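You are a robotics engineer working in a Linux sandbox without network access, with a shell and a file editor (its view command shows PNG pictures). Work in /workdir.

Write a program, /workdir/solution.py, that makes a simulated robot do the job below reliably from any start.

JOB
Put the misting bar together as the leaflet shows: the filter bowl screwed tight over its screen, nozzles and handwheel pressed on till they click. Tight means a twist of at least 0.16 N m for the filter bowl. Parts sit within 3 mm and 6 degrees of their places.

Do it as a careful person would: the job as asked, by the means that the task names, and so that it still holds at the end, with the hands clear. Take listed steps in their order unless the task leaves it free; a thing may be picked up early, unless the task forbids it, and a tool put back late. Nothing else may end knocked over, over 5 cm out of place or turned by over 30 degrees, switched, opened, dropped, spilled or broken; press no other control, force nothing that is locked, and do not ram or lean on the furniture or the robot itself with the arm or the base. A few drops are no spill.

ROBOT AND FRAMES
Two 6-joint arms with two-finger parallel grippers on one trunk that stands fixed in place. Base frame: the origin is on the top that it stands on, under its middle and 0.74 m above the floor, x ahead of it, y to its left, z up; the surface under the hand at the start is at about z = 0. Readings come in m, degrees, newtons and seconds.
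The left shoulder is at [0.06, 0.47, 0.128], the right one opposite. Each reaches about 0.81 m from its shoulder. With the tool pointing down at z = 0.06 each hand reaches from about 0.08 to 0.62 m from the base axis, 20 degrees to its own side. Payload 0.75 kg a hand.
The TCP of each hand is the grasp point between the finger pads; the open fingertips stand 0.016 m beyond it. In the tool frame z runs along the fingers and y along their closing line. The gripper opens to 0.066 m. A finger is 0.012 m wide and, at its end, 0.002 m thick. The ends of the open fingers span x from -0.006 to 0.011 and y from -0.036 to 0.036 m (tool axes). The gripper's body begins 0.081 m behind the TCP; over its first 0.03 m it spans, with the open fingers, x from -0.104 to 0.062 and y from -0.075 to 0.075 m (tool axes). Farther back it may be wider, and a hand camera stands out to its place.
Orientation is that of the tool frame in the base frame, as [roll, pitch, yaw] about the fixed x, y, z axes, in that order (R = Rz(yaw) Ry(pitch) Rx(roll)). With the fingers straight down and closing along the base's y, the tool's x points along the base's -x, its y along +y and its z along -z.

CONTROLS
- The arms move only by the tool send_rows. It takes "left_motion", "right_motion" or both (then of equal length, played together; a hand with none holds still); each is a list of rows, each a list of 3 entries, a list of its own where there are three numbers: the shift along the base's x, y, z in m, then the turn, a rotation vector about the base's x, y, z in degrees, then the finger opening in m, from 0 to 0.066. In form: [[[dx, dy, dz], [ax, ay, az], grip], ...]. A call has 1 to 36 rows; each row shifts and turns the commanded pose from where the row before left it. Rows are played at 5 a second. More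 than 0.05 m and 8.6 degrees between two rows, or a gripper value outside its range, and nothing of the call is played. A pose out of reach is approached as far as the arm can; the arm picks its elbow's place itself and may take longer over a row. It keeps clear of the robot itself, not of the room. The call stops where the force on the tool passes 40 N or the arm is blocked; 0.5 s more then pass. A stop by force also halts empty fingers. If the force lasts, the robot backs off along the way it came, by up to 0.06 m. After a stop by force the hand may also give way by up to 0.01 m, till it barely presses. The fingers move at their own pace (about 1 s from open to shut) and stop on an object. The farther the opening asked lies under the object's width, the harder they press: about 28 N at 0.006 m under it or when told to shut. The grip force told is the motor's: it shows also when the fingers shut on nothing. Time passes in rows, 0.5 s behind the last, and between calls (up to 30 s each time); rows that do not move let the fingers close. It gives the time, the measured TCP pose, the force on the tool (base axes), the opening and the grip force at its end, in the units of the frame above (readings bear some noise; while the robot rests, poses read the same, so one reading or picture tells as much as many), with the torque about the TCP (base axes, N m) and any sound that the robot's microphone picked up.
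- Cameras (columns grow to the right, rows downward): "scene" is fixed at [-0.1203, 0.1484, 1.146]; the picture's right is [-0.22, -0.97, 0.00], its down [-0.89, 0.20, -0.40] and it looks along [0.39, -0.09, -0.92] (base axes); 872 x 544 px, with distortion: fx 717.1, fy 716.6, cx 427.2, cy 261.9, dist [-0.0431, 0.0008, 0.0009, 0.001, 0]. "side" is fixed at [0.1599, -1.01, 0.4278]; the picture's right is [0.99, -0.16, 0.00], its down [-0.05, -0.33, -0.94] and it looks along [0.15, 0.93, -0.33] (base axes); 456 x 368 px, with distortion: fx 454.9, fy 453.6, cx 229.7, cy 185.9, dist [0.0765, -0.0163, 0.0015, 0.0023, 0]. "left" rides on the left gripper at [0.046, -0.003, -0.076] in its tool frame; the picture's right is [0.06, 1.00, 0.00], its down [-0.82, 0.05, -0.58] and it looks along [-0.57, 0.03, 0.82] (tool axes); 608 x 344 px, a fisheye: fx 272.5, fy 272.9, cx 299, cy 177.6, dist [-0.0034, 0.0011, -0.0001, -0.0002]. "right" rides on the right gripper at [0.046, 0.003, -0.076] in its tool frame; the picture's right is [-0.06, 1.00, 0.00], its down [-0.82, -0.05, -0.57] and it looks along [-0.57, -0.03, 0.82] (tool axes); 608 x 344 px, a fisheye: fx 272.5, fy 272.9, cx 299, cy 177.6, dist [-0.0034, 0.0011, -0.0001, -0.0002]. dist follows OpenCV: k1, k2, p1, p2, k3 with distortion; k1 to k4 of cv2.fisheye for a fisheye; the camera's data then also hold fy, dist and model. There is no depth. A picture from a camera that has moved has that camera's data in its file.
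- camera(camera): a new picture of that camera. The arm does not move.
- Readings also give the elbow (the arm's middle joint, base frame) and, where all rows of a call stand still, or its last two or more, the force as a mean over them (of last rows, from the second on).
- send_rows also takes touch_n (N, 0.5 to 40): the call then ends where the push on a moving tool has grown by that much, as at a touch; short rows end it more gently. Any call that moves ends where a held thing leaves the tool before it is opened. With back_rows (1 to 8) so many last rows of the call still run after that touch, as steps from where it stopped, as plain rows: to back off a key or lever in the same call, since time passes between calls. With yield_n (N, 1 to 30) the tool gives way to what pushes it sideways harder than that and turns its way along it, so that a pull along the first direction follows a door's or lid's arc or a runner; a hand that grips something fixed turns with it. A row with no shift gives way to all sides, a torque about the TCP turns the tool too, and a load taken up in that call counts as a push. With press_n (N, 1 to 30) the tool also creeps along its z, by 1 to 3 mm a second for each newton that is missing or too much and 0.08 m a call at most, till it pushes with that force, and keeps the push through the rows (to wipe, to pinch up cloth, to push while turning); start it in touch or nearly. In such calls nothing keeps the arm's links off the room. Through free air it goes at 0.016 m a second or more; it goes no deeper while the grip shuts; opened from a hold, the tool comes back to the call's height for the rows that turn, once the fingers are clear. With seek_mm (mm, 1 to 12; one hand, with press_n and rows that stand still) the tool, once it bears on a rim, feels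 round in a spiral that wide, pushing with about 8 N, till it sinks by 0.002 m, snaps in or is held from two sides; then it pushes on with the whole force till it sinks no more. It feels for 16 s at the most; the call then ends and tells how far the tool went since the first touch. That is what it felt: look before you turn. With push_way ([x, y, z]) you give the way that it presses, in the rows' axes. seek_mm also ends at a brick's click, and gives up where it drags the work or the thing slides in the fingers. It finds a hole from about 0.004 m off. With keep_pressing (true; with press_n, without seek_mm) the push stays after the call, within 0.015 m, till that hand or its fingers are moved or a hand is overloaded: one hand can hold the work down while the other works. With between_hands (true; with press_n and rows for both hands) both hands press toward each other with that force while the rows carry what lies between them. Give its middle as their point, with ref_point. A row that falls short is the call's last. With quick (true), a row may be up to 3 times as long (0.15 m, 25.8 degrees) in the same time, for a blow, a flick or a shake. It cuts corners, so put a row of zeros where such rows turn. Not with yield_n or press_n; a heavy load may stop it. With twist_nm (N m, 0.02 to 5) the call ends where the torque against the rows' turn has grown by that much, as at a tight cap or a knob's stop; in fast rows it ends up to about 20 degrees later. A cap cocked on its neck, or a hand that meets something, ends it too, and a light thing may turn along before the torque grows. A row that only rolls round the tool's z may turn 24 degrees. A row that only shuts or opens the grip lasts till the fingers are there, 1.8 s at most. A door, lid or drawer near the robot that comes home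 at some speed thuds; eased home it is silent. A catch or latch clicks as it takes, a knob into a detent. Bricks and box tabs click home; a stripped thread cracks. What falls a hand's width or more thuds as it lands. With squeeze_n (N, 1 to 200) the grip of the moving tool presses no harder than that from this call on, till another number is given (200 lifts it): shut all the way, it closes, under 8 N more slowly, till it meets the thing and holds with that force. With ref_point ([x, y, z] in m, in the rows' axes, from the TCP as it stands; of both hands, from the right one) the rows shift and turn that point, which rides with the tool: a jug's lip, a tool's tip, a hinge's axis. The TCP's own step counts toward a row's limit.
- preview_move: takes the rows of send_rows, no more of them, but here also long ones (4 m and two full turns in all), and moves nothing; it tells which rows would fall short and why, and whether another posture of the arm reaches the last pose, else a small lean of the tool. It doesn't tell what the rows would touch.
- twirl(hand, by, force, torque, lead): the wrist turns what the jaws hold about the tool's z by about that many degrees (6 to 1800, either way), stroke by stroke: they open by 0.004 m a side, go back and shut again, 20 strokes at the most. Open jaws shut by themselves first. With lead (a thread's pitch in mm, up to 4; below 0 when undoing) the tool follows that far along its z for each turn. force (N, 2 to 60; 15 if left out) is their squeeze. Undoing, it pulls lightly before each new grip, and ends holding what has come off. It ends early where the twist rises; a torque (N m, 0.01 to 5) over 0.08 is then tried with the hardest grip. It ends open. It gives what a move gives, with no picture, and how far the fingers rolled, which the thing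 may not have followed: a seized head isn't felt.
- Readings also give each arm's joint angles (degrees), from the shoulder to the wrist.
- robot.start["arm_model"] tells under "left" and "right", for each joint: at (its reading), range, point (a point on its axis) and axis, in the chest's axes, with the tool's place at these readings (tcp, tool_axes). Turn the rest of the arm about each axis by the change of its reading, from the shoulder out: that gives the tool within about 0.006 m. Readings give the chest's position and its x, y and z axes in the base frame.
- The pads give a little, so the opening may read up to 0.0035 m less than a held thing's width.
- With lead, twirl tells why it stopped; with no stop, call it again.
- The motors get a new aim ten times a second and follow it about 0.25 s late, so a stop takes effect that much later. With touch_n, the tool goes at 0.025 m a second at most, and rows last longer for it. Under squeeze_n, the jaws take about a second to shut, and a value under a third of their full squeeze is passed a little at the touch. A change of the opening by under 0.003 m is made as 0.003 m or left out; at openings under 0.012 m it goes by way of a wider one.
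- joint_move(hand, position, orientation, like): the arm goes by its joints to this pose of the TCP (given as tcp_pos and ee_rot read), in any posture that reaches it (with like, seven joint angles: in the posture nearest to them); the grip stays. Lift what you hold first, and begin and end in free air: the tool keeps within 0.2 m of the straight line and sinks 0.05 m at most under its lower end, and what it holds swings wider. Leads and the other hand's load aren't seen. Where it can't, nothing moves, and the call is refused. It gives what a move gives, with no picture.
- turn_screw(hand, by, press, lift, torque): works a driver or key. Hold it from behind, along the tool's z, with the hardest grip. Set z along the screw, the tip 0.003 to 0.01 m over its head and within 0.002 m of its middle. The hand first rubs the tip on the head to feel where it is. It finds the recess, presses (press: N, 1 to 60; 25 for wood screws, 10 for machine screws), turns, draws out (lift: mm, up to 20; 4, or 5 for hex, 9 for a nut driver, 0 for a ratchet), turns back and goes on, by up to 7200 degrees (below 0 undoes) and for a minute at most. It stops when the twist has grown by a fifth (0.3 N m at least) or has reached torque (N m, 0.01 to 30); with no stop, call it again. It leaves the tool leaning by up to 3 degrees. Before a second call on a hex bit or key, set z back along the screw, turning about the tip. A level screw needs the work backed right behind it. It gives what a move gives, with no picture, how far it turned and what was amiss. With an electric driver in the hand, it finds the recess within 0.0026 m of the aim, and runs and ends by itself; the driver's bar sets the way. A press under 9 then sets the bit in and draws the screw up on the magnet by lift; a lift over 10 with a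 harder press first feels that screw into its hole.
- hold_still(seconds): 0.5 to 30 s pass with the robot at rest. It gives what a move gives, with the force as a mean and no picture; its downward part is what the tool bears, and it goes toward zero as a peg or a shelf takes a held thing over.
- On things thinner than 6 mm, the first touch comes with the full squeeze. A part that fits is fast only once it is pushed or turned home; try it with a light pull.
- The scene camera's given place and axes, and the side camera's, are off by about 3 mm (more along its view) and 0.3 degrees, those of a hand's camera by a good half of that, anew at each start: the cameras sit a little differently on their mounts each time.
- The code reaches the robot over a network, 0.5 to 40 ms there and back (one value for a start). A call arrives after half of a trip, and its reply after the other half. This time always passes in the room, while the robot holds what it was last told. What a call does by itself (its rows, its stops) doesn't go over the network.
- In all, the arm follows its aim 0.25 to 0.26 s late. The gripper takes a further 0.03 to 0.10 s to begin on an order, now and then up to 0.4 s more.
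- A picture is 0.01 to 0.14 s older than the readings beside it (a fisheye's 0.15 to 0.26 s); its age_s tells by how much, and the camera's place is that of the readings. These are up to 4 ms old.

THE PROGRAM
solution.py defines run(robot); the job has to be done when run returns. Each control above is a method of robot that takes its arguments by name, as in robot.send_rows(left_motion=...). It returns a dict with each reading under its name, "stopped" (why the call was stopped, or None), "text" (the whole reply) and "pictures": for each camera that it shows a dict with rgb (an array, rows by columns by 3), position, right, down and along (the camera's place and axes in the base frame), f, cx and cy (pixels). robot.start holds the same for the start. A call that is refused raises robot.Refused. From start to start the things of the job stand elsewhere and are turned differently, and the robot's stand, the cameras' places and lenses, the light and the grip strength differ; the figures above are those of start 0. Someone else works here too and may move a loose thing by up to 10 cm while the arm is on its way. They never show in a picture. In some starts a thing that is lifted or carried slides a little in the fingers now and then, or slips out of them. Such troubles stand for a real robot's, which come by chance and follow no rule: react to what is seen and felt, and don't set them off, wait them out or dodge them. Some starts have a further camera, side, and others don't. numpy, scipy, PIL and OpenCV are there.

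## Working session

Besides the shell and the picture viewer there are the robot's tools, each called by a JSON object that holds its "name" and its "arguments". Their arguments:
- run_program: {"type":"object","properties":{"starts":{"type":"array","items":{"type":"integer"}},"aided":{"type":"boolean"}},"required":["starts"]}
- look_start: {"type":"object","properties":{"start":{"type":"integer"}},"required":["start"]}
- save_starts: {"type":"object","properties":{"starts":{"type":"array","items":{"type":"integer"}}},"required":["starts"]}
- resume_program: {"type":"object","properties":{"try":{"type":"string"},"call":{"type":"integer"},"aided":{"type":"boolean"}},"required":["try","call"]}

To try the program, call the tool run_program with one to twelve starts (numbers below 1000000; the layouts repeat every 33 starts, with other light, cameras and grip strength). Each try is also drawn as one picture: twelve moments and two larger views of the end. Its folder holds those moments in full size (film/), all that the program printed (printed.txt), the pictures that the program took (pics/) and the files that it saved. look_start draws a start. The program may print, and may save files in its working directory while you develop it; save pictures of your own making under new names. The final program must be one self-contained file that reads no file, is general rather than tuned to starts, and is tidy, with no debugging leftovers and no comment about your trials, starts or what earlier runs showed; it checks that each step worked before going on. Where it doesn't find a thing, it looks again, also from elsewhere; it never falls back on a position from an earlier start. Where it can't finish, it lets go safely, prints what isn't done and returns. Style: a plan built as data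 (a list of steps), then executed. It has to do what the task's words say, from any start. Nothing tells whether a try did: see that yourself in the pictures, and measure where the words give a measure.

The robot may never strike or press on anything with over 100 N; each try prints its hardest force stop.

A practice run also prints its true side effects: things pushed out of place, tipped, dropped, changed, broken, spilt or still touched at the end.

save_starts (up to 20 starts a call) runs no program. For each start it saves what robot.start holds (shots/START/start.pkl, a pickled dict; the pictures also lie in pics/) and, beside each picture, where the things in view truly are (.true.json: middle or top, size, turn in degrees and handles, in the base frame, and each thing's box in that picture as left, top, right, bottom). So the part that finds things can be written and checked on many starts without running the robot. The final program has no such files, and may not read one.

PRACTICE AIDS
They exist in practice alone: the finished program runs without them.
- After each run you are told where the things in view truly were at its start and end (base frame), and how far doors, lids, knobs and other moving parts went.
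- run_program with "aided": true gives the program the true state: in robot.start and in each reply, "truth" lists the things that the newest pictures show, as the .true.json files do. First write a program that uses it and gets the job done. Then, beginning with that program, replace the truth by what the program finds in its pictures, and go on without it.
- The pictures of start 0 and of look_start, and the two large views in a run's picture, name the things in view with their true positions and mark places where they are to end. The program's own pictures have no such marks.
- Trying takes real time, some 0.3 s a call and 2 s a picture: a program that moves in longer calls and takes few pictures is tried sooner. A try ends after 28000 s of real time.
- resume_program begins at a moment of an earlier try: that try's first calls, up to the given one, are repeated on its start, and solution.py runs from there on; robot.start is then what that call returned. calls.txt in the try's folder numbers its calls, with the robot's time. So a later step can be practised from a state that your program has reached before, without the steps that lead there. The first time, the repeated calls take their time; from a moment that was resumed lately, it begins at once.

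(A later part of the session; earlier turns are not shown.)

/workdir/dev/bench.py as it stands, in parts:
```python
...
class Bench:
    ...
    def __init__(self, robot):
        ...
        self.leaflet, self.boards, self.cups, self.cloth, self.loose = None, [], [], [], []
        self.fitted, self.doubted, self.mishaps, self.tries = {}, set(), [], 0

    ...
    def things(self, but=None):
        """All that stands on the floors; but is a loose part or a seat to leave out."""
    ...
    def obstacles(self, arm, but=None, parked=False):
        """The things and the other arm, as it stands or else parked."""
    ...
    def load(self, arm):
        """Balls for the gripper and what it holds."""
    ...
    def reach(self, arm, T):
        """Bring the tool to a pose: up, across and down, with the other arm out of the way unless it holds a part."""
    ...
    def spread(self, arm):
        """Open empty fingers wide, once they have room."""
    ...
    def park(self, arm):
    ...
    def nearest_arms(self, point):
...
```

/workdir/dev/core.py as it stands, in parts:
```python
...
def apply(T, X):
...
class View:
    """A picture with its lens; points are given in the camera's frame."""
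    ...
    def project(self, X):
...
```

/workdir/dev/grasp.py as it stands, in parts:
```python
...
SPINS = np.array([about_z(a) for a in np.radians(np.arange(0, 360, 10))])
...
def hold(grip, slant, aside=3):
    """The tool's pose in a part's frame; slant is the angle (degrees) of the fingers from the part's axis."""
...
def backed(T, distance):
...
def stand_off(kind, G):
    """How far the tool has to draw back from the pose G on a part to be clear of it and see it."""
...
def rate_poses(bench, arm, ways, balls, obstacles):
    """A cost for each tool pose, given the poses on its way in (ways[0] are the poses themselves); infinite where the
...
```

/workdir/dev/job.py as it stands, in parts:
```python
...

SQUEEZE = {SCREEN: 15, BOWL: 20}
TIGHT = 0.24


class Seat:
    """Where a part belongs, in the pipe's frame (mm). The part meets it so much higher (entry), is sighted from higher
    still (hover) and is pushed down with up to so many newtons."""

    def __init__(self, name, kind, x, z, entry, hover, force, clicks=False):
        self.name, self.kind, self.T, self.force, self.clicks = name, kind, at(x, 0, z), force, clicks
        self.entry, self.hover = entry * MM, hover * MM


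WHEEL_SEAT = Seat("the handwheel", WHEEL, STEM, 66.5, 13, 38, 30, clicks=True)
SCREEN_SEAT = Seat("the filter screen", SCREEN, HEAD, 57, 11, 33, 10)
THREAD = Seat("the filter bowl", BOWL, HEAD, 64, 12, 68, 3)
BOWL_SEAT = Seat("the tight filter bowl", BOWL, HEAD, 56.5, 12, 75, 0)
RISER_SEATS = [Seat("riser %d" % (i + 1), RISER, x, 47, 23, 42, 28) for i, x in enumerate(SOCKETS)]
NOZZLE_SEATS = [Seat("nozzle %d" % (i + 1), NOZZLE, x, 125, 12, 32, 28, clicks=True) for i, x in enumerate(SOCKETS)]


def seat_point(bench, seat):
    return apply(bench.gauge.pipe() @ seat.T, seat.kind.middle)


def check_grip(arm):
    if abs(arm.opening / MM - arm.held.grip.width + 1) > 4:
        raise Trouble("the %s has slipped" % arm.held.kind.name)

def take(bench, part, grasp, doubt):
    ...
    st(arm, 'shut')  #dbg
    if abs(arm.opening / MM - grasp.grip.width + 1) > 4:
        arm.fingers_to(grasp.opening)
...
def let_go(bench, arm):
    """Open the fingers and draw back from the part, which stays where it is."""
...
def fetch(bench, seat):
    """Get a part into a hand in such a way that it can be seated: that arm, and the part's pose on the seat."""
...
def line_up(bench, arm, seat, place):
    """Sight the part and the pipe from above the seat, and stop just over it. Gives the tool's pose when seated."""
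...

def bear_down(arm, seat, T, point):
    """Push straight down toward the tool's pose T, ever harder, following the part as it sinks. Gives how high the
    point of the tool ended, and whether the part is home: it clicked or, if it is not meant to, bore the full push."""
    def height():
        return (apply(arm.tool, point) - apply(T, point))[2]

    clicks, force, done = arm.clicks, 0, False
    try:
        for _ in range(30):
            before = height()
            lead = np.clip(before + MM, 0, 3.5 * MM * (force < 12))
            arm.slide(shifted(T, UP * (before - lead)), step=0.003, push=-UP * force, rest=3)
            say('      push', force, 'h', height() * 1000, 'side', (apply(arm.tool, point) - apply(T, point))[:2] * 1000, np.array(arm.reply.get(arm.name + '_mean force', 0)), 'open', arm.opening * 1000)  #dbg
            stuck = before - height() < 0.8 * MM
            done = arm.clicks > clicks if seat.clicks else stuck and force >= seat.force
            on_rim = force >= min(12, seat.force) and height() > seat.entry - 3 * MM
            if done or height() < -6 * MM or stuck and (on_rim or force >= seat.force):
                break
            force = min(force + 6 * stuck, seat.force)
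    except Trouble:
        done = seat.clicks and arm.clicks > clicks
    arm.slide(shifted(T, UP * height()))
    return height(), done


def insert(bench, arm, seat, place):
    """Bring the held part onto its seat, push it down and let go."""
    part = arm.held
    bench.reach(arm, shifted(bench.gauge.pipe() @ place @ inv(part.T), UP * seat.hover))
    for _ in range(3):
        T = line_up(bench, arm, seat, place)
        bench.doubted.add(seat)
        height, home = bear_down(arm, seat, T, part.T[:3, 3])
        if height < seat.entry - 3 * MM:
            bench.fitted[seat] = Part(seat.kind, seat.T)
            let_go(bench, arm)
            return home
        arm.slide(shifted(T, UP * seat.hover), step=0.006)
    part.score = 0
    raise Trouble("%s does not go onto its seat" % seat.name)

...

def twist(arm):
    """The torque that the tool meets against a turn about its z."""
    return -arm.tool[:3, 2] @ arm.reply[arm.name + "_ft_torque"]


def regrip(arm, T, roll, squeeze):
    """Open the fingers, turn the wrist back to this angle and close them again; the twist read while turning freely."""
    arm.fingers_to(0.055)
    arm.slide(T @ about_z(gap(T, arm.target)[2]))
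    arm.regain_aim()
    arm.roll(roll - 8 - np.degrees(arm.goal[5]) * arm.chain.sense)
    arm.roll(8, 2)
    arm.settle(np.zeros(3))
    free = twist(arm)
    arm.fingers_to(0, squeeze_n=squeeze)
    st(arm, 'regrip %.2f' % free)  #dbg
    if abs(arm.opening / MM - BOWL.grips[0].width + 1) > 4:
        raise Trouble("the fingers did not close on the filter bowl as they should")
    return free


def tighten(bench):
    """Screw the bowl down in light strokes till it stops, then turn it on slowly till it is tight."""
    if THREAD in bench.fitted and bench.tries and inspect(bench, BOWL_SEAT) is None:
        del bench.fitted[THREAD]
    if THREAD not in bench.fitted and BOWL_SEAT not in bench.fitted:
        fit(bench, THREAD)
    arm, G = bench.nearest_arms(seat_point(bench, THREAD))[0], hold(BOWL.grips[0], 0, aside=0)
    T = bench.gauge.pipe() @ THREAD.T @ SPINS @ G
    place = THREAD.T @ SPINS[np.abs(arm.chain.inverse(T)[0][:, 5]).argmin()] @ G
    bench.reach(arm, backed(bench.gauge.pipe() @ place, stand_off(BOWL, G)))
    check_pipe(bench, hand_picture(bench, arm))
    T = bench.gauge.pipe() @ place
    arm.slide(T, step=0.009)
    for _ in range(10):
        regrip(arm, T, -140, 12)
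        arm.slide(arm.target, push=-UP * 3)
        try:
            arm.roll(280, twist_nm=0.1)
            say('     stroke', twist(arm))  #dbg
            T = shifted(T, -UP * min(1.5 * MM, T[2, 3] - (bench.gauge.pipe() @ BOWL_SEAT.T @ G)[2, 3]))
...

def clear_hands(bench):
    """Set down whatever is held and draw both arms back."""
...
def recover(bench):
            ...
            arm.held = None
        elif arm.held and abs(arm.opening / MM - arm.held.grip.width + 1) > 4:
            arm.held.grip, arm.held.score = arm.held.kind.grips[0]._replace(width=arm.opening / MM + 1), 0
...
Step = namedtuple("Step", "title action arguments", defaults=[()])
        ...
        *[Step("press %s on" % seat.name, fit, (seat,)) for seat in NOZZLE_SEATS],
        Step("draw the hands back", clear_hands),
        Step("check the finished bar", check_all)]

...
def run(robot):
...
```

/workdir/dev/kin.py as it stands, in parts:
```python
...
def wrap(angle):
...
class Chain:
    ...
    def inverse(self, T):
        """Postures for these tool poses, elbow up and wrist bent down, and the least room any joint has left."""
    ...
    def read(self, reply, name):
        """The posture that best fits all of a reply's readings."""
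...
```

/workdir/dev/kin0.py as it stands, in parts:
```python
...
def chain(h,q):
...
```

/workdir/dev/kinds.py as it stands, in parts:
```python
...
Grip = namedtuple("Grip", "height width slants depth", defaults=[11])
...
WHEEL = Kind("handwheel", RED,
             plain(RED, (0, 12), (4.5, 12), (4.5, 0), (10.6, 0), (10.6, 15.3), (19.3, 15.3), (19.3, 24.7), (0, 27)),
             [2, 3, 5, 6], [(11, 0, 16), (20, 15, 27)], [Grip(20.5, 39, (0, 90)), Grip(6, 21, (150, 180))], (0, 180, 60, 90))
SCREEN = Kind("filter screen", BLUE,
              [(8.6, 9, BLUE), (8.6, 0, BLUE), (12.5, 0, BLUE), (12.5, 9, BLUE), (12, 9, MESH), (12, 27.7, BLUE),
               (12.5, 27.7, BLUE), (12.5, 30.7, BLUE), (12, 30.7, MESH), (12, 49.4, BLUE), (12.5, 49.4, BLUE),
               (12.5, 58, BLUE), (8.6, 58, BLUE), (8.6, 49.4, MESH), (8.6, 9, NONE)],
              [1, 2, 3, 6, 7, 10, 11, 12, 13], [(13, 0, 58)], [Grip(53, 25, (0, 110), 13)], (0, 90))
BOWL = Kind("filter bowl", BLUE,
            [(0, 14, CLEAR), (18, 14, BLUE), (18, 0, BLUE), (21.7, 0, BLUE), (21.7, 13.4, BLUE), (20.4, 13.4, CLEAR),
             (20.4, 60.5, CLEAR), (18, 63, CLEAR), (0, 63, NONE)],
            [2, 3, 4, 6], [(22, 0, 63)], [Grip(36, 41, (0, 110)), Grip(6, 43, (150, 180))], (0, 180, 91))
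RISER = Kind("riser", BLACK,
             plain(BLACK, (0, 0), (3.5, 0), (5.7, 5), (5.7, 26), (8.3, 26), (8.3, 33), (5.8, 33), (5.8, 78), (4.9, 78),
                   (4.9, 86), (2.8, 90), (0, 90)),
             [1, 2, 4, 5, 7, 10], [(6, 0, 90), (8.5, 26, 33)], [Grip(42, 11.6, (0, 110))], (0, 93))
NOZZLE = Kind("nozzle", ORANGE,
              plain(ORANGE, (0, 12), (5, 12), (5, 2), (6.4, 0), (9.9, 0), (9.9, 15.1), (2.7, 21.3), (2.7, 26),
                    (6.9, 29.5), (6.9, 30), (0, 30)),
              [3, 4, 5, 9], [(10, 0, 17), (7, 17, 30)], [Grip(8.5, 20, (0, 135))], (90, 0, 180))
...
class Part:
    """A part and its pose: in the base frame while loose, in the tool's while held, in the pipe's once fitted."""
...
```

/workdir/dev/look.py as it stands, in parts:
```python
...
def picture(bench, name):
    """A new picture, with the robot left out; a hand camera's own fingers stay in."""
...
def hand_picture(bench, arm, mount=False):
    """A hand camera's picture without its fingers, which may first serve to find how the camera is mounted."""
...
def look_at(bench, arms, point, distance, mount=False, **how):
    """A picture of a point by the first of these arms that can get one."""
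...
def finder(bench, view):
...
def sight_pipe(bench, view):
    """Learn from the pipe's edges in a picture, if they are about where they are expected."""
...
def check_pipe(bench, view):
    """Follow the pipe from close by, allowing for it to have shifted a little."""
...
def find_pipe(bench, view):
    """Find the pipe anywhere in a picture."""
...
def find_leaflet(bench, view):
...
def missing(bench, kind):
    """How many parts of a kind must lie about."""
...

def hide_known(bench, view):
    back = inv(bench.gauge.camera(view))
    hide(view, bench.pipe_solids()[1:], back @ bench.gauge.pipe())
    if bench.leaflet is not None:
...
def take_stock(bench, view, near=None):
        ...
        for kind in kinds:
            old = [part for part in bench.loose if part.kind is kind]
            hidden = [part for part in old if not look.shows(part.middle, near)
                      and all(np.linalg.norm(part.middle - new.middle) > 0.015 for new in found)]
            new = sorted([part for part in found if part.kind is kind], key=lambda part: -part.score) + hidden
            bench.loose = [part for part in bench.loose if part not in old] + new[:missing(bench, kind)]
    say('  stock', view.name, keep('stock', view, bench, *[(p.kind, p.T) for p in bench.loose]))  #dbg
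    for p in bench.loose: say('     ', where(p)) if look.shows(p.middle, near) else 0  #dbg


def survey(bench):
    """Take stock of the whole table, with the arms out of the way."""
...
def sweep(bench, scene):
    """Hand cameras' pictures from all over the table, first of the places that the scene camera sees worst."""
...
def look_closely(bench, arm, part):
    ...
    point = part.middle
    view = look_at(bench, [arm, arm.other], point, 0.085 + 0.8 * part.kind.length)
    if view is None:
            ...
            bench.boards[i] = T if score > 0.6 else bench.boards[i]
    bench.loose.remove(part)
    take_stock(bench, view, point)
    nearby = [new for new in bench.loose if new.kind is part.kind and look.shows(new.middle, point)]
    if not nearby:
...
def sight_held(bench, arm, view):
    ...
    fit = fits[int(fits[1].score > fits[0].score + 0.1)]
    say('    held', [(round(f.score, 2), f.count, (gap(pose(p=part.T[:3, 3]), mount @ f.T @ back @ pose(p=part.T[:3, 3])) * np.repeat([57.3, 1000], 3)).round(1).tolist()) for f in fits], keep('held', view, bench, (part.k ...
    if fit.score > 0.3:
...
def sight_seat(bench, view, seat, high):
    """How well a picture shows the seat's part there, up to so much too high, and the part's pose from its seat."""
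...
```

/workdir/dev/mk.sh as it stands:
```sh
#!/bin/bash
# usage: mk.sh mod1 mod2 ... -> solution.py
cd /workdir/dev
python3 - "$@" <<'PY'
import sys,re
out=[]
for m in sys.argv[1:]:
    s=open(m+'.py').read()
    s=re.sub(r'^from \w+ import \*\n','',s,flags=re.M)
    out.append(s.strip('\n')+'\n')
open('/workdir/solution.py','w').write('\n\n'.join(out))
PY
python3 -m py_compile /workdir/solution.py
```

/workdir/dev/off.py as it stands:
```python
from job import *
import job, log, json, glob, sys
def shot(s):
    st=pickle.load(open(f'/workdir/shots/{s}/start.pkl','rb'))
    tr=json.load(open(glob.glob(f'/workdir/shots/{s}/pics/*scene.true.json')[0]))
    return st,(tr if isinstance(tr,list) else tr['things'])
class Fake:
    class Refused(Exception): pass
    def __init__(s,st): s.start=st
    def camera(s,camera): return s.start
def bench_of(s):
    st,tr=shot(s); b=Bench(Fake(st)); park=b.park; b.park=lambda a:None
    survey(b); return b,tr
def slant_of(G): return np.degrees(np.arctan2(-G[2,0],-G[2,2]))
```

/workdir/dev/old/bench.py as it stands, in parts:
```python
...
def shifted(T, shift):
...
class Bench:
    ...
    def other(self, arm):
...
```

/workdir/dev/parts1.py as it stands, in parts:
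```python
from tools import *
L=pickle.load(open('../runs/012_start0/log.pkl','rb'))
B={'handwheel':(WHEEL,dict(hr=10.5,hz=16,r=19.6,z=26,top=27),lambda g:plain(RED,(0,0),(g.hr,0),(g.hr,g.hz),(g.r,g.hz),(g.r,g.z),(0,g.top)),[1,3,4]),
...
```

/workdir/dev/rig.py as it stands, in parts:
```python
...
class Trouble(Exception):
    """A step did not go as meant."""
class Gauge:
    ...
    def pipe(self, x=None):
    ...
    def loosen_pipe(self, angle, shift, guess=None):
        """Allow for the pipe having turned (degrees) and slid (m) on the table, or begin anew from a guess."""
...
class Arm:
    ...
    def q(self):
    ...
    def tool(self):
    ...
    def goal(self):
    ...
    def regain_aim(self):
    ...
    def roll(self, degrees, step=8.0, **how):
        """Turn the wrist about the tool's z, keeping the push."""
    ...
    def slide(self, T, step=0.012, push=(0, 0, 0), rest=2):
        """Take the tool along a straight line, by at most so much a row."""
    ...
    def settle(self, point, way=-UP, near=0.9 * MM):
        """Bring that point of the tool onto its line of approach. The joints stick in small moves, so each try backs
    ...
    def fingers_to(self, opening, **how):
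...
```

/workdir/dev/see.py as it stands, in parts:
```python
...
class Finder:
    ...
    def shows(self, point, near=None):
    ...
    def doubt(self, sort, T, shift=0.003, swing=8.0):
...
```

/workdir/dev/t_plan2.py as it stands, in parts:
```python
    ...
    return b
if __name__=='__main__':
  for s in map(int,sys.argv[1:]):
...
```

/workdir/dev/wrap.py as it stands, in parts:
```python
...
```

```bash
cd /workdir/dev
cat > show.py <<'EOF'
from job import *
import sys,glob
K={k.name:k for k in KINDS}
def unlog(d):
    p=dict(d['pic']); p['rgb']=cv2.imdecode(p['rgb'],1); v=prepare(View(p),d['grey']); v.name=d['name']; v.free=cv2.imdecode(d['free'],0).astype('float32'); return v
def logof(r): return pickle.load(open(sorted(glob.glob('/workdir/runs/%s*'%r))[0]+'/log.pkl','rb'))
def draw(d,s=1.3,things=None,crop=None):
    v=unlog(d); im=(255*(v.rgb[:,:,::-1]/255.)**.75); im[v.free==0]=im[v.free==0]*.6+np.array([60,0,60])*.4
    im=cv2.resize(im.astype('uint8'),None,fx=s,fy=s,interpolation=cv2.INTER_CUBIC); B=inv(d['cam']); things=d['things'] if things is None else things
    L=[(K[n].solids,T,(0,255,0)) for n,T in things]+[(BOARD.solids,T,(255,255,0)) for T in d['boards']]+([(PIPE,d['pipe'],(0,255,255))] if d['pipe'] is not None else [])
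    for S,T,c in L:
        try: e=Outline(v,S,B@T,pitch=4)
        except Exception: continue
        for u,w in (v.project(apply(B@T,e.P))+.5)*s-.5: cv2.circle(im,(int(round(u)),int(round(w))),1 if s>2 else 0,c,-1)
    if crop:
        u,w=(v.project(apply(B@things[0][1],K[things[0][0]].middle))*s).astype(int); im=np.pad(im,((900,900),(900,900),(0,0)))[w+900-crop:w+900+crop,u+900-crop:u+900+crop].copy()
    return im
def sheet(ims,n,name='/workdir/dev/a.png'):
    h,w=max(i.shape[0] for i in ims),max(i.shape[1] for i in ims); ims=[np.pad(i,((0,h-i.shape[0]),(0,w-i.shape[1]),(0,0))) for i in ims]
    while len(ims)%n: ims.append(ims[0]*0)
    cv2.imwrite(name,np.vstack([np.hstack(ims[k:k+n]) for k in range(0,len(ims),n)]))
if __name__=='__main__':
    L=logof(sys.argv[1]); crop=int(sys.argv[3]) if len(sys.argv)>3 else None; ims=[]
    for i in map(int,sys.argv[2].split(',')):
        im=draw(L[i],2.5 if crop else 1.28 if L[i]['name']!='scene' else .89,crop=crop); cv2.putText(im,'%d %s'%(i,L[i]['tag']),(4,18),0,.6,(0,255,255),2); ims.append(im)
    sheet(ims,min(len(ims),1560//(2*crop) if crop else 2))
EOF
python3 show.py 018 38,48,29,81,83,132
```

```text
(no output)
```

View /workdir/dev/a.png

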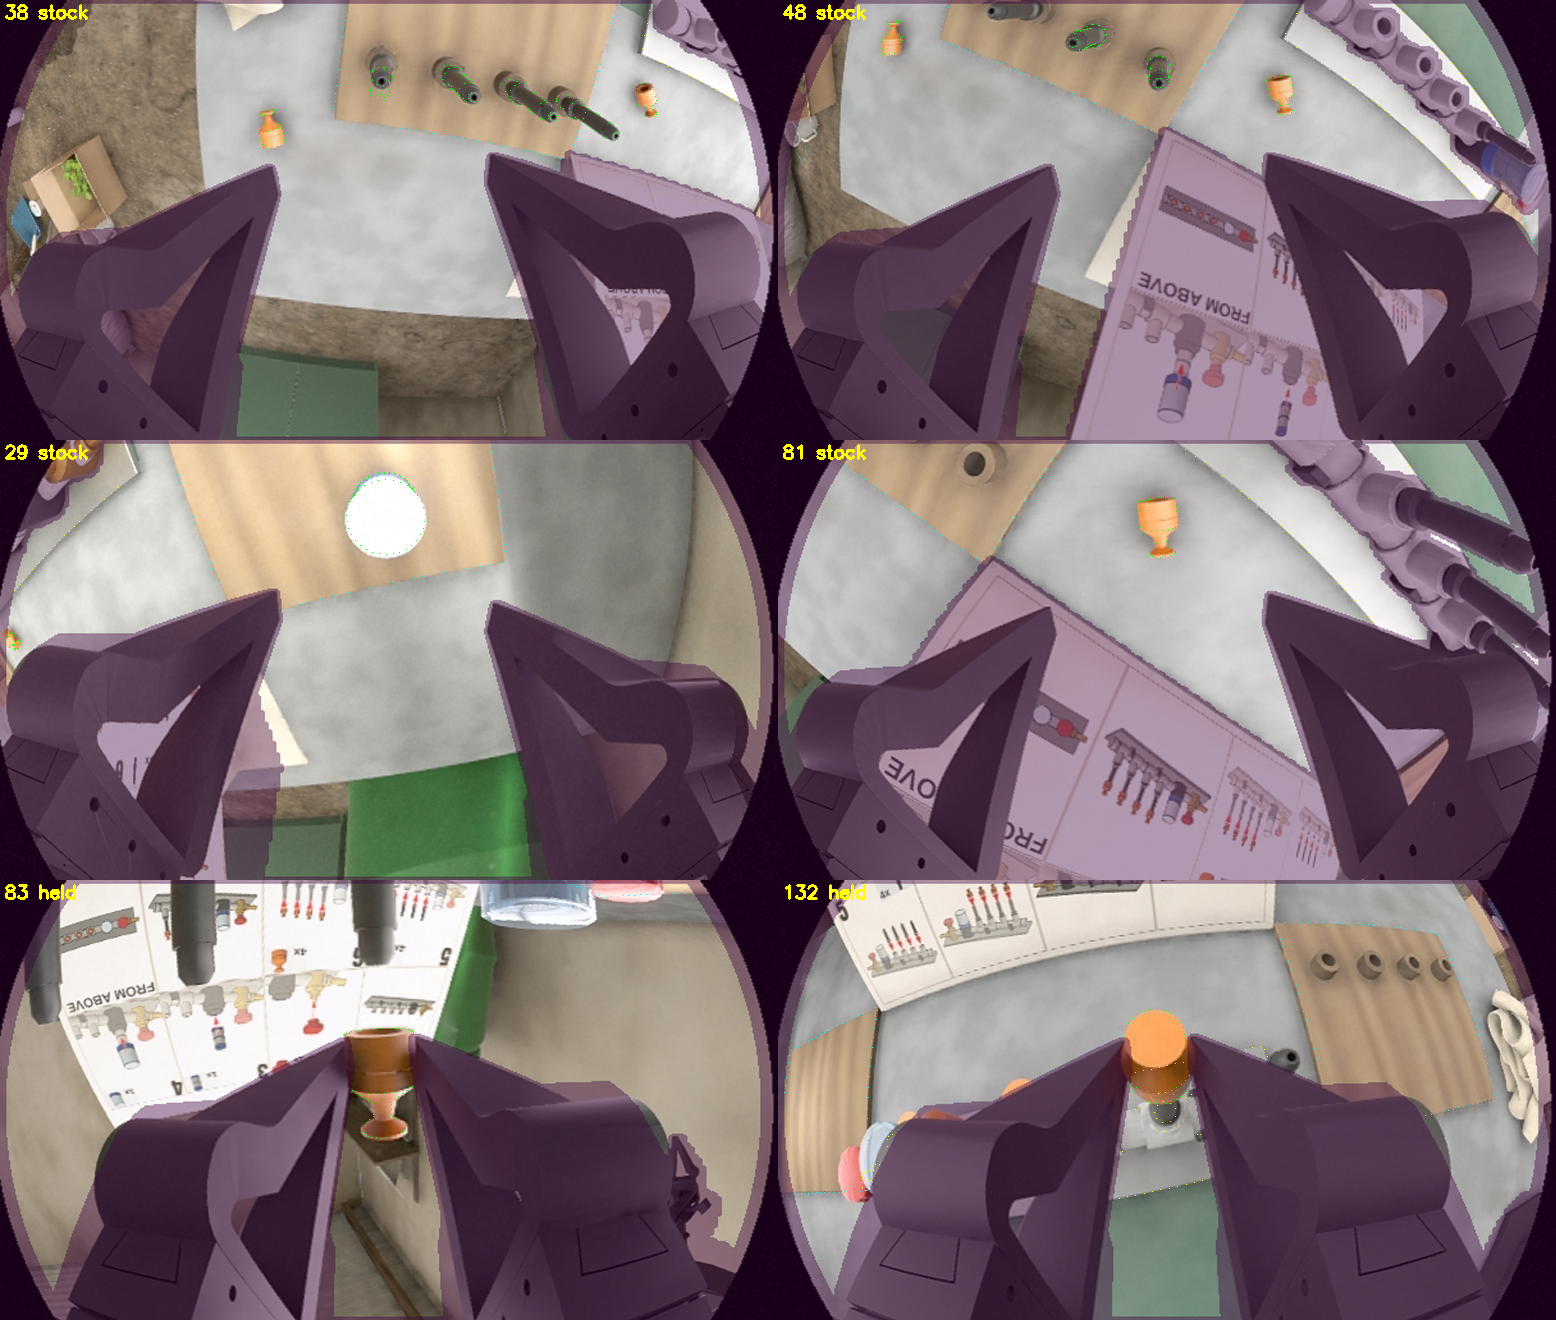

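```bash
cd /workdir/dev && python3 - <<'EOF'
def sub(f,a,b):
    s=open(f).read(); assert a in s,(f,a[:60]); open(f,'w').write(s.replace(a,b))
def between(f,a,z,b):
    s=open(f).read(); i=s.index(a); j=s.index(z,i); open(f,'w').write(s[:i]+b+s[j:])
between('job.py','SQUEEZE =','def seat_point','''SQUEEZE = {SCREEN: 15, BOWL: 20}
TIGHT = 0.28


class Seat:
    """Where a part belongs, in the pipe's frame (mm). The part meets it so much higher (entry), is sighted from higher
    still (hover) and is pushed down with up to so many newtons."""

    def __init__(self, name, kind, x, z, entry, hover, force, clicks=False):
        self.name, self.kind, self.T, self.force, self.clicks = name, kind, at(x, 0, z), force, clicks
        self.entry, self.hover = entry * MM, hover * MM


WHEEL_SEAT = Seat("the handwheel", WHEEL, STEM, 66.5, 13, 38, 34, clicks=True)
SCREEN_SEAT = Seat("the filter screen", SCREEN, HEAD, 56.5, 11, 33, 9)
THREAD = Seat("the filter bowl", BOWL, HEAD, 65, 10, 67, 4)
BOWL_SEAT = Seat("the tight filter bowl", BOWL, HEAD, 56.5, 12, 75, 0)
RISER_SEATS = [Seat("riser %d" % (i + 1), RISER, x, 47, 23, 42, 27) for i, x in enumerate(SOCKETS)]
NOZZLE_SEATS = [Seat("nozzle %d" % (i + 1), NOZZLE, x, 127, 10.5, 30, 34, clicks=True) for i, x in enumerate(SOCKETS)]


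''')
between('job.py','def bear_down','def twist(','''def bear_down(arm, seat, T, point):
    """Push straight down toward the tool's pose T, ever harder, following the part as it sinks. Gives how high that
    point of the tool ended, whether the part clicked, and whether it bore the full push."""
    def height():
        return (apply(arm.tool, point) - apply(T, point))[2]

    clicks, push, aim, borne = arm.clicks, 0, seat.entry - 2.5 * MM, False
    try:
        while push < 45 and aim > -9 * MM:
            before = height()
            aim = min(aim, before - 3 * MM)
            arm.slide(shifted(T, UP * aim), step=0.004, push=-UP * push)
            force = arm.reply[arm.name + "_ft_force"][2]
            say('      push', push, 'h', height() * 1000, 'side', (apply(arm.tool, point) - apply(T, point))[:2] * 1000, np.array(arm.reply[arm.name + '_ft_force']), 'open', arm.opening * 1000)  #dbg
            stuck = before - height() < 0.8 * MM
            borne = stuck and force > seat.force
            on_rim = stuck and force > 15 and height() > seat.entry - 1.5 * MM
            if borne or on_rim or seat.clicks and arm.clicks > clicks:
                break
            if stuck or before - height() < 3 * MM and force > 5:
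                push += np.clip(seat.force + 2 - force, 2 * stuck, 7)
    except Trouble:
        borne = arm.held is None or arm.opening > 3 * MM
    arm.slide(shifted(T, UP * height()), step=0.02)
    return height(), arm.clicks > clicks, borne


def insert(bench, seat, arm, place):
    """Bring the held part onto its seat, push it down and let go."""
    part = arm.held
    bench.reach(arm, shifted(bench.gauge.pipe() @ place @ inv(part.T), UP * seat.hover))
    for _ in range(3):
        T = line_up(bench, arm, seat, place)
        bench.begun.add(seat)
        height, clicked, borne = bear_down(arm, seat, T, part.T[:3, 3])
        if clicked or height < seat.entry - 3 * MM:
            bench.fitted[seat] = Part(seat.kind, seat.T)
            if clicked if seat.clicks else borne and height < 2 * MM:
                bench.home.add(seat)
            return let_go(bench, arm)
        arm.slide(shifted(T, UP * seat.hover), step=0.006)
    part.score = 0
    raise Trouble("%s does not go onto its seat" % seat.name)


def press(bench, seat, high):
    """Press a part that stands so much too high home, with the fingertips on its top."""
    kind, tip = seat.kind, np.array([3, 0, 16.3]) * MM
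    opening, options = 0.019 * (kind is SCREEN), []
    for arm in bench.arms:
        for slant in (0, -15, -30):
            T = bench.gauge.pipe() @ seat.T @ SPINS @ hold(Grip(kind.length / MM, 0, (), 16.3), slant)
            cost = rate_poses(bench, arm, [T, shifted(T, UP * 0.06)], hand_balls(opening), bench.obstacles(arm, seat, True))
            far = np.linalg.norm(T[0, :3, 3] - arm.chain.shoulder)
            options.append((cost.min() - slant / 15 + 2 * far, arm, inv(bench.gauge.pipe()) @ T[cost.argmin()]))
    cost, arm, place = min(options, key=lambda option: option[0])
    if not np.isfinite(cost):
        raise Trouble("%s cannot be reached" % seat.name)
    bench.reach(arm, shifted(bench.gauge.pipe() @ place, UP * 0.06))
    check_pipe(bench, hand_picture(bench, arm))
    T = bench.gauge.pipe() @ place
    arm.fingers_to(opening, squeeze_n=10)
    arm.slide(shifted(T, UP * (max(high, 0) + 7 * MM)))
    arm.settle(tip)
    if any(bear_down(arm, seat, T, tip)[1:]):
        bench.home.add(seat)
    arm.slide(shifted(T, UP * 0.06))
    bench.spread(arm)


def views_of(bench, point, distance):
    """Hand cameras' pictures of a point: from where a hand is if it is near, then aslant from several sides."""
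    arms = [arm for arm in bench.nearest_arms(point) if not arm.held]
    for arm in arms:
        if np.linalg.norm(apply(inv(arm.tool), point) - UP * 0.09) < 0.06:
            yield hand_picture(bench, arm)
    for twist in (0, 45, -45):
        view = look_at(bench, arms, point, distance, twist=twist, lean=35)
        if view is not None:
            yield view


def height_on_seat(bench, view, seat):
    """How far a picture shows the seat's part to stand too high, or None if it does not show it there."""
    score, offset = sight_seat(bench, view, seat, seat.entry / 2)
    straight = offset[2, 2] > np.cos(np.radians(5)) and np.linalg.norm(offset[:2, 3]) < 3 * MM
    return offset[2, 3] if score > 0.45 and straight else None


def inspect(bench, seat, enough=3 * MM):
    """How far the seat's part stands too high, or None if none is there; one view is enough if it shows it that low."""
    heights = []
    for view in views_of(bench, seat_point(bench, seat), 0.06 + 0.5 * seat.kind.length):
        check_pipe(bench, view)
        heights += [high for high in [height_on_seat(bench, view, seat)] if high is not None]
        if len(heights) > 1 or heights and heights[0] < enough:
            break
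    return heights[-1] if heights else None


def fit(bench, seat):
    """Put a part on its seat and home, going on from wherever an earlier attempt got to."""
    high = inspect(bench, seat) if seat in bench.begun and not any(arm.held for arm in bench.arms) else None
    if high is None:
        bench.forget(seat)
        insert(bench, seat, *fetch(bench, seat))
        high = inspect(bench, seat, 3 * MM if seat in bench.home else 1)
    if high is not None:
        bench.fitted[seat] = Part(seat.kind, seat.T)
        if seat is not THREAD and (seat not in bench.home or high > 3 * MM):
            press(bench, seat, high)
            high = inspect(bench, seat)
    if high is None:
        bench.forget(seat)
        raise Trouble("%s is not on its seat" % seat.name)
    if seat is not THREAD and (seat not in bench.home or high > 3 * MM):
        raise Trouble("%s does not go home" % seat.name)


''')
between('job.py','def twist(','def clear_hands','''def twist(arm):
    """The torque that the tool meets against a turn about its z."""
    return -arm.tool[:3, 2] @ arm.reply[arm.name + "_ft_torque"]


def regrip(arm, T, roll, squeeze):
    """Open the fingers round the bowl, turn the wrist back to this angle and close them again. Gives the twist that
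    is read while the wrist turns freely."""
    arm.fingers_to(0.055)
    arm.regain_aim()
    arm.slide(T @ about_z(gap(T, arm.target)[2]), rest=0)
    arm.roll(roll - 6 - np.degrees(arm.goal[5]) * arm.chain.sense, rest=0)
    arm.roll(6, 3)
    free = twist(arm)
    arm.settle(np.zeros(3), near=1.3 * MM)
    arm.fingers_to(0, squeeze_n=squeeze)
    st(arm, 'regrip %.2f' % free)  #dbg
    if not fits(arm.opening, BOWL.grips[0]):
        raise Trouble("the fingers did not close on the filter bowl as they should")
    return free


def run_down(arm, T):
    """One light stroke; whether the bowl came to a stop in it."""
    regrip(arm, T, -135, 12)
    arm.slide(arm.target, push=-UP * 3, rest=0)
    try:
        arm.roll(270, twist_nm=0.1)
    except Trouble as stop:  #dbg
        say('     stop', stop, twist(arm), np.degrees(arm.q[5]))  #dbg
        return True  #dbg
    except Trouble:
        return True
    say('     stroke', twist(arm))  #dbg
    return False


def turn_tight(arm, T):
    """One slow stroke with the hardest grip; whether it made the bowl tight."""
    free, twists = regrip(arm, T, -45, 200), [0]
    arm.slide(arm.target, push=-UP * 6, rest=0)
    while len(twists) < 25 and np.mean(twists[-2:]) < TIGHT:
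        arm.roll(4, 2)
        twists.append(twist(arm) - free)
    say('     turn', np.array(twists))  #dbg
    return np.mean(twists[-2:]) >= TIGHT


def tighten(bench):
    """Screw the bowl down till it stops, then turn it on till it is tight, and see that it is down on its seat."""
    bench.forget(BOWL_SEAT)
    if bench.tries and inspect(bench, BOWL_SEAT, 1) is None:
        fit(bench, THREAD)
    bench.fitted[THREAD] = Part(BOWL, THREAD.T)
    arm, G = bench.nearest_arms(seat_point(bench, THREAD))[0], hold(BOWL.grips[0], 0, aside=0)
    places = THREAD.T @ SPINS @ G
    place = places[np.abs(arm.chain.inverse(bench.gauge.pipe() @ places)[0][:, 5]).argmin()]
    bench.reach(arm, backed(bench.gauge.pipe() @ place, stand_off(BOWL, G)))
    check_pipe(bench, hand_picture(bench, arm))
    T = bench.gauge.pipe() @ place
    arm.slide(T, step=0.009)
    sunk = (shifted(T, -UP * min(2 * stroke, 8) * MM) for stroke in range(12))
    tight = any(run_down(arm, low) and turn_tight(arm, low) for low in sunk)
    arm.held = Part(BOWL, inv(G))
    arm.slide(arm.target, rest=0)
    let_go(bench, arm)
    if not tight:
        raise Trouble("the filter bowl does not get tight")
    bench.fitted[BOWL_SEAT] = Part(BOWL, BOWL_SEAT.T)
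    del bench.fitted[THREAD]
    high = inspect(bench, BOWL_SEAT, 2.5 * MM)
    if high is None or high > 3 * MM:
        raise Trouble("the filter bowl is not down on its seat")


def check_all(bench):
    """See from afar that the parts are still in their places, and attend to any that is in doubt."""
    view = survey(bench, whole=False)
    for seat in [WHEEL_SEAT, BOWL_SEAT] + NOZZLE_SEATS:
        high = height_on_seat(bench, view, seat)
        if high is None or high > 3 * MM:
            if seat is not BOWL_SEAT:
                fit(bench, seat)
            elif inspect(bench, seat) is None:
                raise Trouble("the filter bowl is no longer on its seat")


''')
sub('job.py','''def check_grip(arm):
    if abs(arm.opening / MM - arm.held.grip.width + 1) > 4:
''','''def fits(opening, grip):
    return abs(opening / MM - grip.width + 1) < 4


def check_grip(arm):
    if not fits(arm.opening, arm.held.grip):
''')
sub('job.py',"    if abs(arm.opening / MM - grasp.grip.width + 1) > 4:","    if not fits(arm.opening, grasp.grip):")
sub('job.py',"elif arm.held and abs(arm.opening / MM - arm.held.grip.width + 1) > 4:","elif arm.held and not fits(arm.opening, arm.held.grip):")
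sub('job.py','''        Step("draw the hands back", clear_hands),
        Step("check the finished bar", check_all)]''','''        Step("check the finished bar", check_all),
        Step("draw the hands back", clear_hands)]''')
sub('job.py',"    view = survey(bench, whole=False)\n","    view = overview(bench)\n")
sub('bench.py',"self.fitted, self.doubted, self.mishaps, self.tries = {}, set(), [], 0","self.fitted, self.begun, self.home, self.mishaps, self.tries = {}, set(), set(), [], 0")
open('bench.py','a').write('''
    def forget(self, seat):
        self.fitted.pop(seat, None)
        self.home.discard(seat)
''')
between('look.py','def survey(','    hide_known(bench, view)\n    look = finder(bench, view)\n    bench.boards','''def overview(bench):
    """The scene camera's picture, with the arms out of the way and the leaflet and the pipe found."""
    if bench.leaflet is None:
        find_leaflet(bench, picture(bench, "scene"))
    for arm in bench.arms:
        bench.park(arm)
    view = picture(bench, "scene")
    find_leaflet(bench, view)
    if bench.gauge.pipe_guess is not None:
        bench.gauge.loosen_pipe(0.15, 0.5 * MM)
    if (bench.gauge.pipe_guess is None or sight_pipe(bench, view).score < 0.45) and not find_pipe(bench, view):
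        if not any(find_pipe(bench, other) for other in sweep(bench, view)):
            raise Trouble("the pipe is not to be seen")
    return view


def survey(bench):
    """Take stock of the whole table."""
    view = overview(bench)
''')
between('look.py',"            old = [part for part in bench.loose if part.kind is kind]","    say('  stock'",'''            old = [part for part in bench.loose if part.kind is kind]
            for part in old:
                part.score *= 0.6 if look.shows(part.middle, near) else 1
            parts = sorted(old + [part for part in found if part.kind is kind], key=lambda part: -part.score)
            parts = [part for i, part in enumerate(parts)
                     if all(np.linalg.norm(part.middle - other.middle) > 1.6 * kind.radius for other in parts[:i])]
            bench.loose = [part for part in bench.loose if part not in old] + parts[:missing(bench, kind)]
''')
sub('look.py',"view = look_at(bench, [arm, arm.other], point, 0.085 + 0.8 * part.kind.length)","view = look_at(bench, [arm, arm.other], point, 0.085 + 0.6 * part.kind.length, lean=35 * (part.kind is not NOZZLE))")
sub('look.py',"nearby = [new for new in bench.loose if new.kind is part.kind and look.shows(new.middle, point)]","nearby = [new for new in bench.loose if new.kind is part.kind and new not in known]")
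sub('look.py',"    bench.loose.remove(part)\n    take_stock","    bench.loose.remove(part)\n    known = list(bench.loose)\n    take_stock")
sub('look.py',"[(round(f.score, 2), f.count,","[(round(float(f.score), 2), f.count,")
EOF
python3 -c "import job" && ./mk.sh core log track shapes kin world rig kinds see bench look grasp job wrap
```

```text
(no output)
```

{"name": "run_program", "arguments": {"starts": [19,27,3]}}

```text
start 19: the program ran to its end; ended at 937 s after 432 calls; force stops 11, the hardest at 72 N; side effects: mist riser is still touched; picture: runs/020_start19/film.png
truly, at the start (base frame, m): misting pipe middle [0.291, 0.016, 0.04], turned -101.0 degrees; black riser middle [0.435, -0.237, 0.053], turned -90.0 degrees; black riser middle [0.435, -0.289, 0.053], turned -90.0 degrees; black riser middle [0.435, -0.341, 0.053], turned -90.0 degrees; black riser middle [0.435, -0.393, 0.053], turned -90.0 degrees; filter screen middle [0.418, 0.27, 0.037], turned -90.0 degrees; orange mist nozzle middle [0.555, -0.353, 0.01], turned -78.0 degrees; orange mist nozzle middle [0.495, -0.235, 0.012], turned 43.0 degrees; orange mist nozzle middle [0.433, -0.075, 0.01], turned 89.0 degrees; orange mist nozzle middle [0.519, -0.344, 0.01], turned -131.0 degrees; filter bowl middle [0.418, 0.365, 0.04], turned -180.0 degrees; red handwheel middle [0.371, 0.495, 0.014], turned -102.0 degrees; seed cloth middle [0.326, -0.501, 0.024], its own corners [[0.227, -0.481, 0.014], [0.301, -0.509, 0.001], [0.419, -0.518, 0.001], [0.319, -0.46, 0.038]], 14% lying open; parts board middle [0.39, -0.315, 0.012], turned -90.0 degrees; parts board middle [0.378, 0.335, 0.004], turned -90.0 degrees
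truly, at the end (base frame, m): misting pipe middle [0.291, 0.016, 0.04], turned -101.0 degrees; black riser middle [0.151, -0.059, 0.077], turned 63.0 degrees; black riser middle [0.272, -0.077, 0.092], turned -102.0 degrees; black riser middle [0.282, -0.03, 0.092], turned -111.0 degrees; black riser middle [0.29, 0.017, 0.092], turned -112.0 degrees; filter screen middle [0.303, 0.078, 0.086], turned -121.0 degrees; orange mist nozzle middle [0.555, -0.353, 0.01], turned -78.0 degrees; orange mist nozzle middle [0.495, -0.235, 0.012], turned 38.0 degrees; orange mist nozzle middle [0.433, -0.075, 0.01], turned 89.0 degrees; orange mist nozzle middle [0.519, -0.344, 0.01], turned -131.0 degrees; filter bowl middle [0.303, 0.077, 0.088], turned 159.0 degrees; red handwheel middle [0.315, 0.138, 0.08], turned -40.0 degrees; parts board middle [0.388, -0.315, 0.012], turned -90.0 degrees; parts board middle [0.378, 0.335, 0.004], turned -90.0 degrees; bamboo post middle [0.212, -0.28, -0.287], turned -90.0 degrees; leaflet middle [0.603, 0.004, 0.133], turned -91.0 degrees
530 s push riser 2 into its socket: the pipe is not where it was
691 s push riser 4 into its socket: riser 4 does not go onto its seat
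711 s push riser 4 into its socket: stopped in row 12 (right hand): the force on the tool passed its limit at 48 N (the readings are from after the stop); the commanded pose is now the measured one
738 s push riser 4 into its socket: stopped in row 12 (right hand): the force on the tool passed its limit at 67 N (the readings are from after the stop); the commanded pose is now the measured one
765 s push riser 4 into its socket: stopped in row 12 (right hand): the force on the tool passed its limit at 60 N (the readings are from after the stop); the commanded pose is now the measured one
792 s push riser 4 into its socket: stopped in row 12 (right hand): the force on the tool passed its limit at 65 N (the readings are from after the stop); the commanded pose is now the measured one
819 s push riser 4 into its socket: stopped in row 12 (right hand): the force on the tool passed its limit at 62 N (the readings are from after the stop); the commanded pose is now the measured one
846 s push riser 4 into its socket: stopped in row 12 (right hand): the force on the tool passed its limit at 62 N (the readings are from after the stop); the commanded pose is now the measured one
874 s push riser 4 into its socket: stopped in row 12 (right hand): the force on the tool passed its limit at 66 N (the readings are from after the stop); the commanded pose is now the measured one
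881 s let go: stopped in row 12 (right hand): the force on the tool passed its limit at 58 N (the readings are from after the stop); the commanded pose is now the measured one
909 s let go: stopped in row 12 (right hand): the force on the tool passed its limit at 49 N (the readings are from after the stop); the commanded pose is now the measured one
936 s let go: stopped in row 12 (right hand): the force on the tool passed its limit at 72 N (the readings are from after the stop); the commanded pose is now the measured one
Stopped: stopped in row 12 (right hand): the force on the tool passed its limit at 66 N (the readings are from after the stop); the commanded pose is now the measured one. Not done: push riser 4 into its socket; press nozzle 1 on; press nozzle 2 on; press nozzle 3 on; press nozzle 4 on; check the finished bar; draw the hands back.

start 27: the program ran to its end; ended at 850 s after 444 calls; force stops 0; side effects: none; picture: runs/020_start27/film.png
truly, at the start (base frame, m): misting pipe middle [0.309, -0.046, 0.04], turned -91.0 degrees; black riser middle [0.435, -0.287, 0.053], turned -90.0 degrees; black riser middle [0.435, -0.339, 0.053], turned -90.0 degrees; black riser middle [0.435, -0.391, 0.053], turned -90.0 degrees; black riser middle [0.435, -0.443, 0.053], turned -90.0 degrees; filter screen middle [0.43, 0.215, 0.037], turned -90.0 degrees; orange mist nozzle middle [0.218, -0.291, 0.01], turned -110.0 degrees; orange mist nozzle middle [0.517, -0.333, 0.01], turned -1.0 degrees; orange mist nozzle middle [0.314, -0.374, 0.018], turned -52.0 degrees; orange mist nozzle middle [0.277, -0.238, 0.01], turned 100.0 degrees; filter bowl middle [0.43, 0.31, 0.04], turned 180.0 degrees; red handwheel middle [0.203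, 0.177, 0.014], turned -154.0 degrees; parts board middle [0.39, 0.28, 0.004], turned -90.0 degrees; parts board middle [0.39, -0.365, 0.012], turned -90.0 degrees; seed cloth middle [0.326, -0.551, 0.024], its own corners [[0.227, -0.531, 0.014], [0.301, -0.559, 0.001], [0.419, -0.568, 0.001], [0.319, -0.51, 0.038]], 14% lying open
truly, at the end (base frame, m): misting pipe middle [0.309, -0.046, 0.04], turned -91.0 degrees; black riser middle [0.307, -0.19, 0.092], turned -39.0 degrees; black riser middle [0.308, -0.093, 0.092], turned -91.0 degrees; black riser middle [0.308, -0.142, 0.092], turned -11.0 degrees; black riser middle [0.309, -0.045, 0.092], turned 59.0 degrees; filter screen middle [0.309, 0.017, 0.086], turned -121.0 degrees; orange mist nozzle middle [0.308, -0.093, 0.142], turned 179.0 degrees; orange mist nozzle middle [0.309, -0.046, 0.142], turned 60.0 degrees; orange mist nozzle middle [0.307, -0.19, 0.142], turned -52.0 degrees; orange mist nozzle middle [0.307, -0.142, 0.142], turned 31.0 degrees; filter bowl middle [0.31, 0.017, 0.088], turned 164.0 degrees; red handwheel middle [0.31, 0.079, 0.08], turned -155.0 degrees; seed cloth middle [0.326, -0.551, 0.024], its own corners [[0.227, -0.531, 0.014], [0.301, -0.559, 0.001], [0.419, -0.568, 0.001], [0.319, -0.51, 0.038]], 14% lying open; parts board middle [0.388, -0.366, 0.012], turned -90.0 degrees; parts board middle [0.39, 0.28, 0.004], turned -90.0 degrees
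The misting bar is put together.

start 3: the program ran to its end; ended at 1204 s after 603 calls; force stops 0; side effects: none; picture: runs/020_start3/film.png
truly, at the start (base frame, m): misting pipe middle [0.247, 0.008, 0.04], turned -105.0 degrees; black riser middle [0.385, -0.237, 0.053], turned -90.0 degrees; black riser middle [0.385, -0.289, 0.053], turned -90.0 degrees; black riser middle [0.385, -0.341, 0.053], turned -90.0 degrees; black riser middle [0.385, -0.393, 0.053], turned -90.0 degrees; filter screen middle [0.362, 0.269, 0.037], turned -94.0 degrees; orange mist nozzle middle [0.565, -0.265, 0.01], turned 158.0 degrees; orange mist nozzle middle [0.477, -0.451, 0.01], turned -166.0 degrees; orange mist nozzle middle [0.308, -0.432, 0.012], turned -152.0 degrees; orange mist nozzle middle [0.163, -0.303, 0.01], turned 98.0 degrees; filter bowl middle [0.368, 0.364, 0.04], turned 176.0 degrees; red handwheel middle [0.19, 0.234, 0.014], turned 91.0 degrees; parts board middle [0.326, 0.336, 0.004], turned -94.0 degrees; parts board middle [0.34, -0.315, 0.012], turned -90.0 degrees; seed cloth middle [0.276, -0.501, 0.024], its own corners [[0.177, -0.481, 0.014], [0.251, -0.509, 0.001], [0.369, -0.518, 0.001], [0.269, -0.46, 0.038]], 14% lying open
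truly, at the end (base frame, m): misting pipe middle [0.247, 0.008, 0.04], turned -105.0 degrees; black riser middle [0.21, -0.131, 0.092], turned -55.0 degrees; black riser middle [0.223, -0.085, 0.092], turned -108.0 degrees; black riser middle [0.234, -0.038, 0.092], turned -106.0 degrees; black riser middle [0.247, 0.008, 0.092], turned -115.0 degrees; filter screen middle [0.263, 0.068, 0.085], turned -129.0 degrees; orange mist nozzle middle [0.247, 0.009, 0.142], turned 20.0 degrees; orange mist nozzle middle [0.229, -0.086, 0.145], turned -55.0 degrees; orange mist nozzle middle [0.363, -0.102, 0.01], turned 151.0 degrees; orange mist nozzle middle [0.234, -0.037, 0.142], turned -25.0 degrees; filter bowl middle [0.263, 0.068, 0.088], turned 122.0 degrees; red handwheel middle [0.28, 0.128, 0.08], turned 96.0 degrees; seed cloth middle [0.276, -0.501, 0.024], its own corners [[0.177, -0.481, 0.014], [0.251, -0.509, 0.001], [0.369, -0.518, 0.001], [0.269, -0.46, 0.038]], 14% lying open; parts board middle [0.326, 0.336, 0.004], turned -94.0 degrees; parts board middle [0.338, -0.316, 0.012], turned -90.0 degrees
602 s press nozzle 1 on: stopped in row 4 (right hand): the held thing left the tool; the commanded pose is now the measured one
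640 s press nozzle 1 on: stopped in row 5 (right hand): the held thing left the tool; the commanded pose is now the measured one
750 s press nozzle 2 on: the pipe is not where it was
854 s press nozzle 3 on: nozzle 3 is not on its seat
964 s press nozzle 3 on: the pipe is not where it was
1044 s press nozzle 3 on: the pipe is not where it was
1063 s press nozzle 3 on: the pipe is not where it was
1085 s press nozzle 3 on: the pipe is not where it was
1147 s press nozzle 3 on: the pipe is not where it was
1162 s press nozzle 3 on: the pipe is not where it was
1177 s press nozzle 3 on: the pipe is not where it was
Stopped: the pipe is not where it was. Not done: press nozzle 3 on; press nozzle 4 on; check the finished bar; draw the hands back.
```

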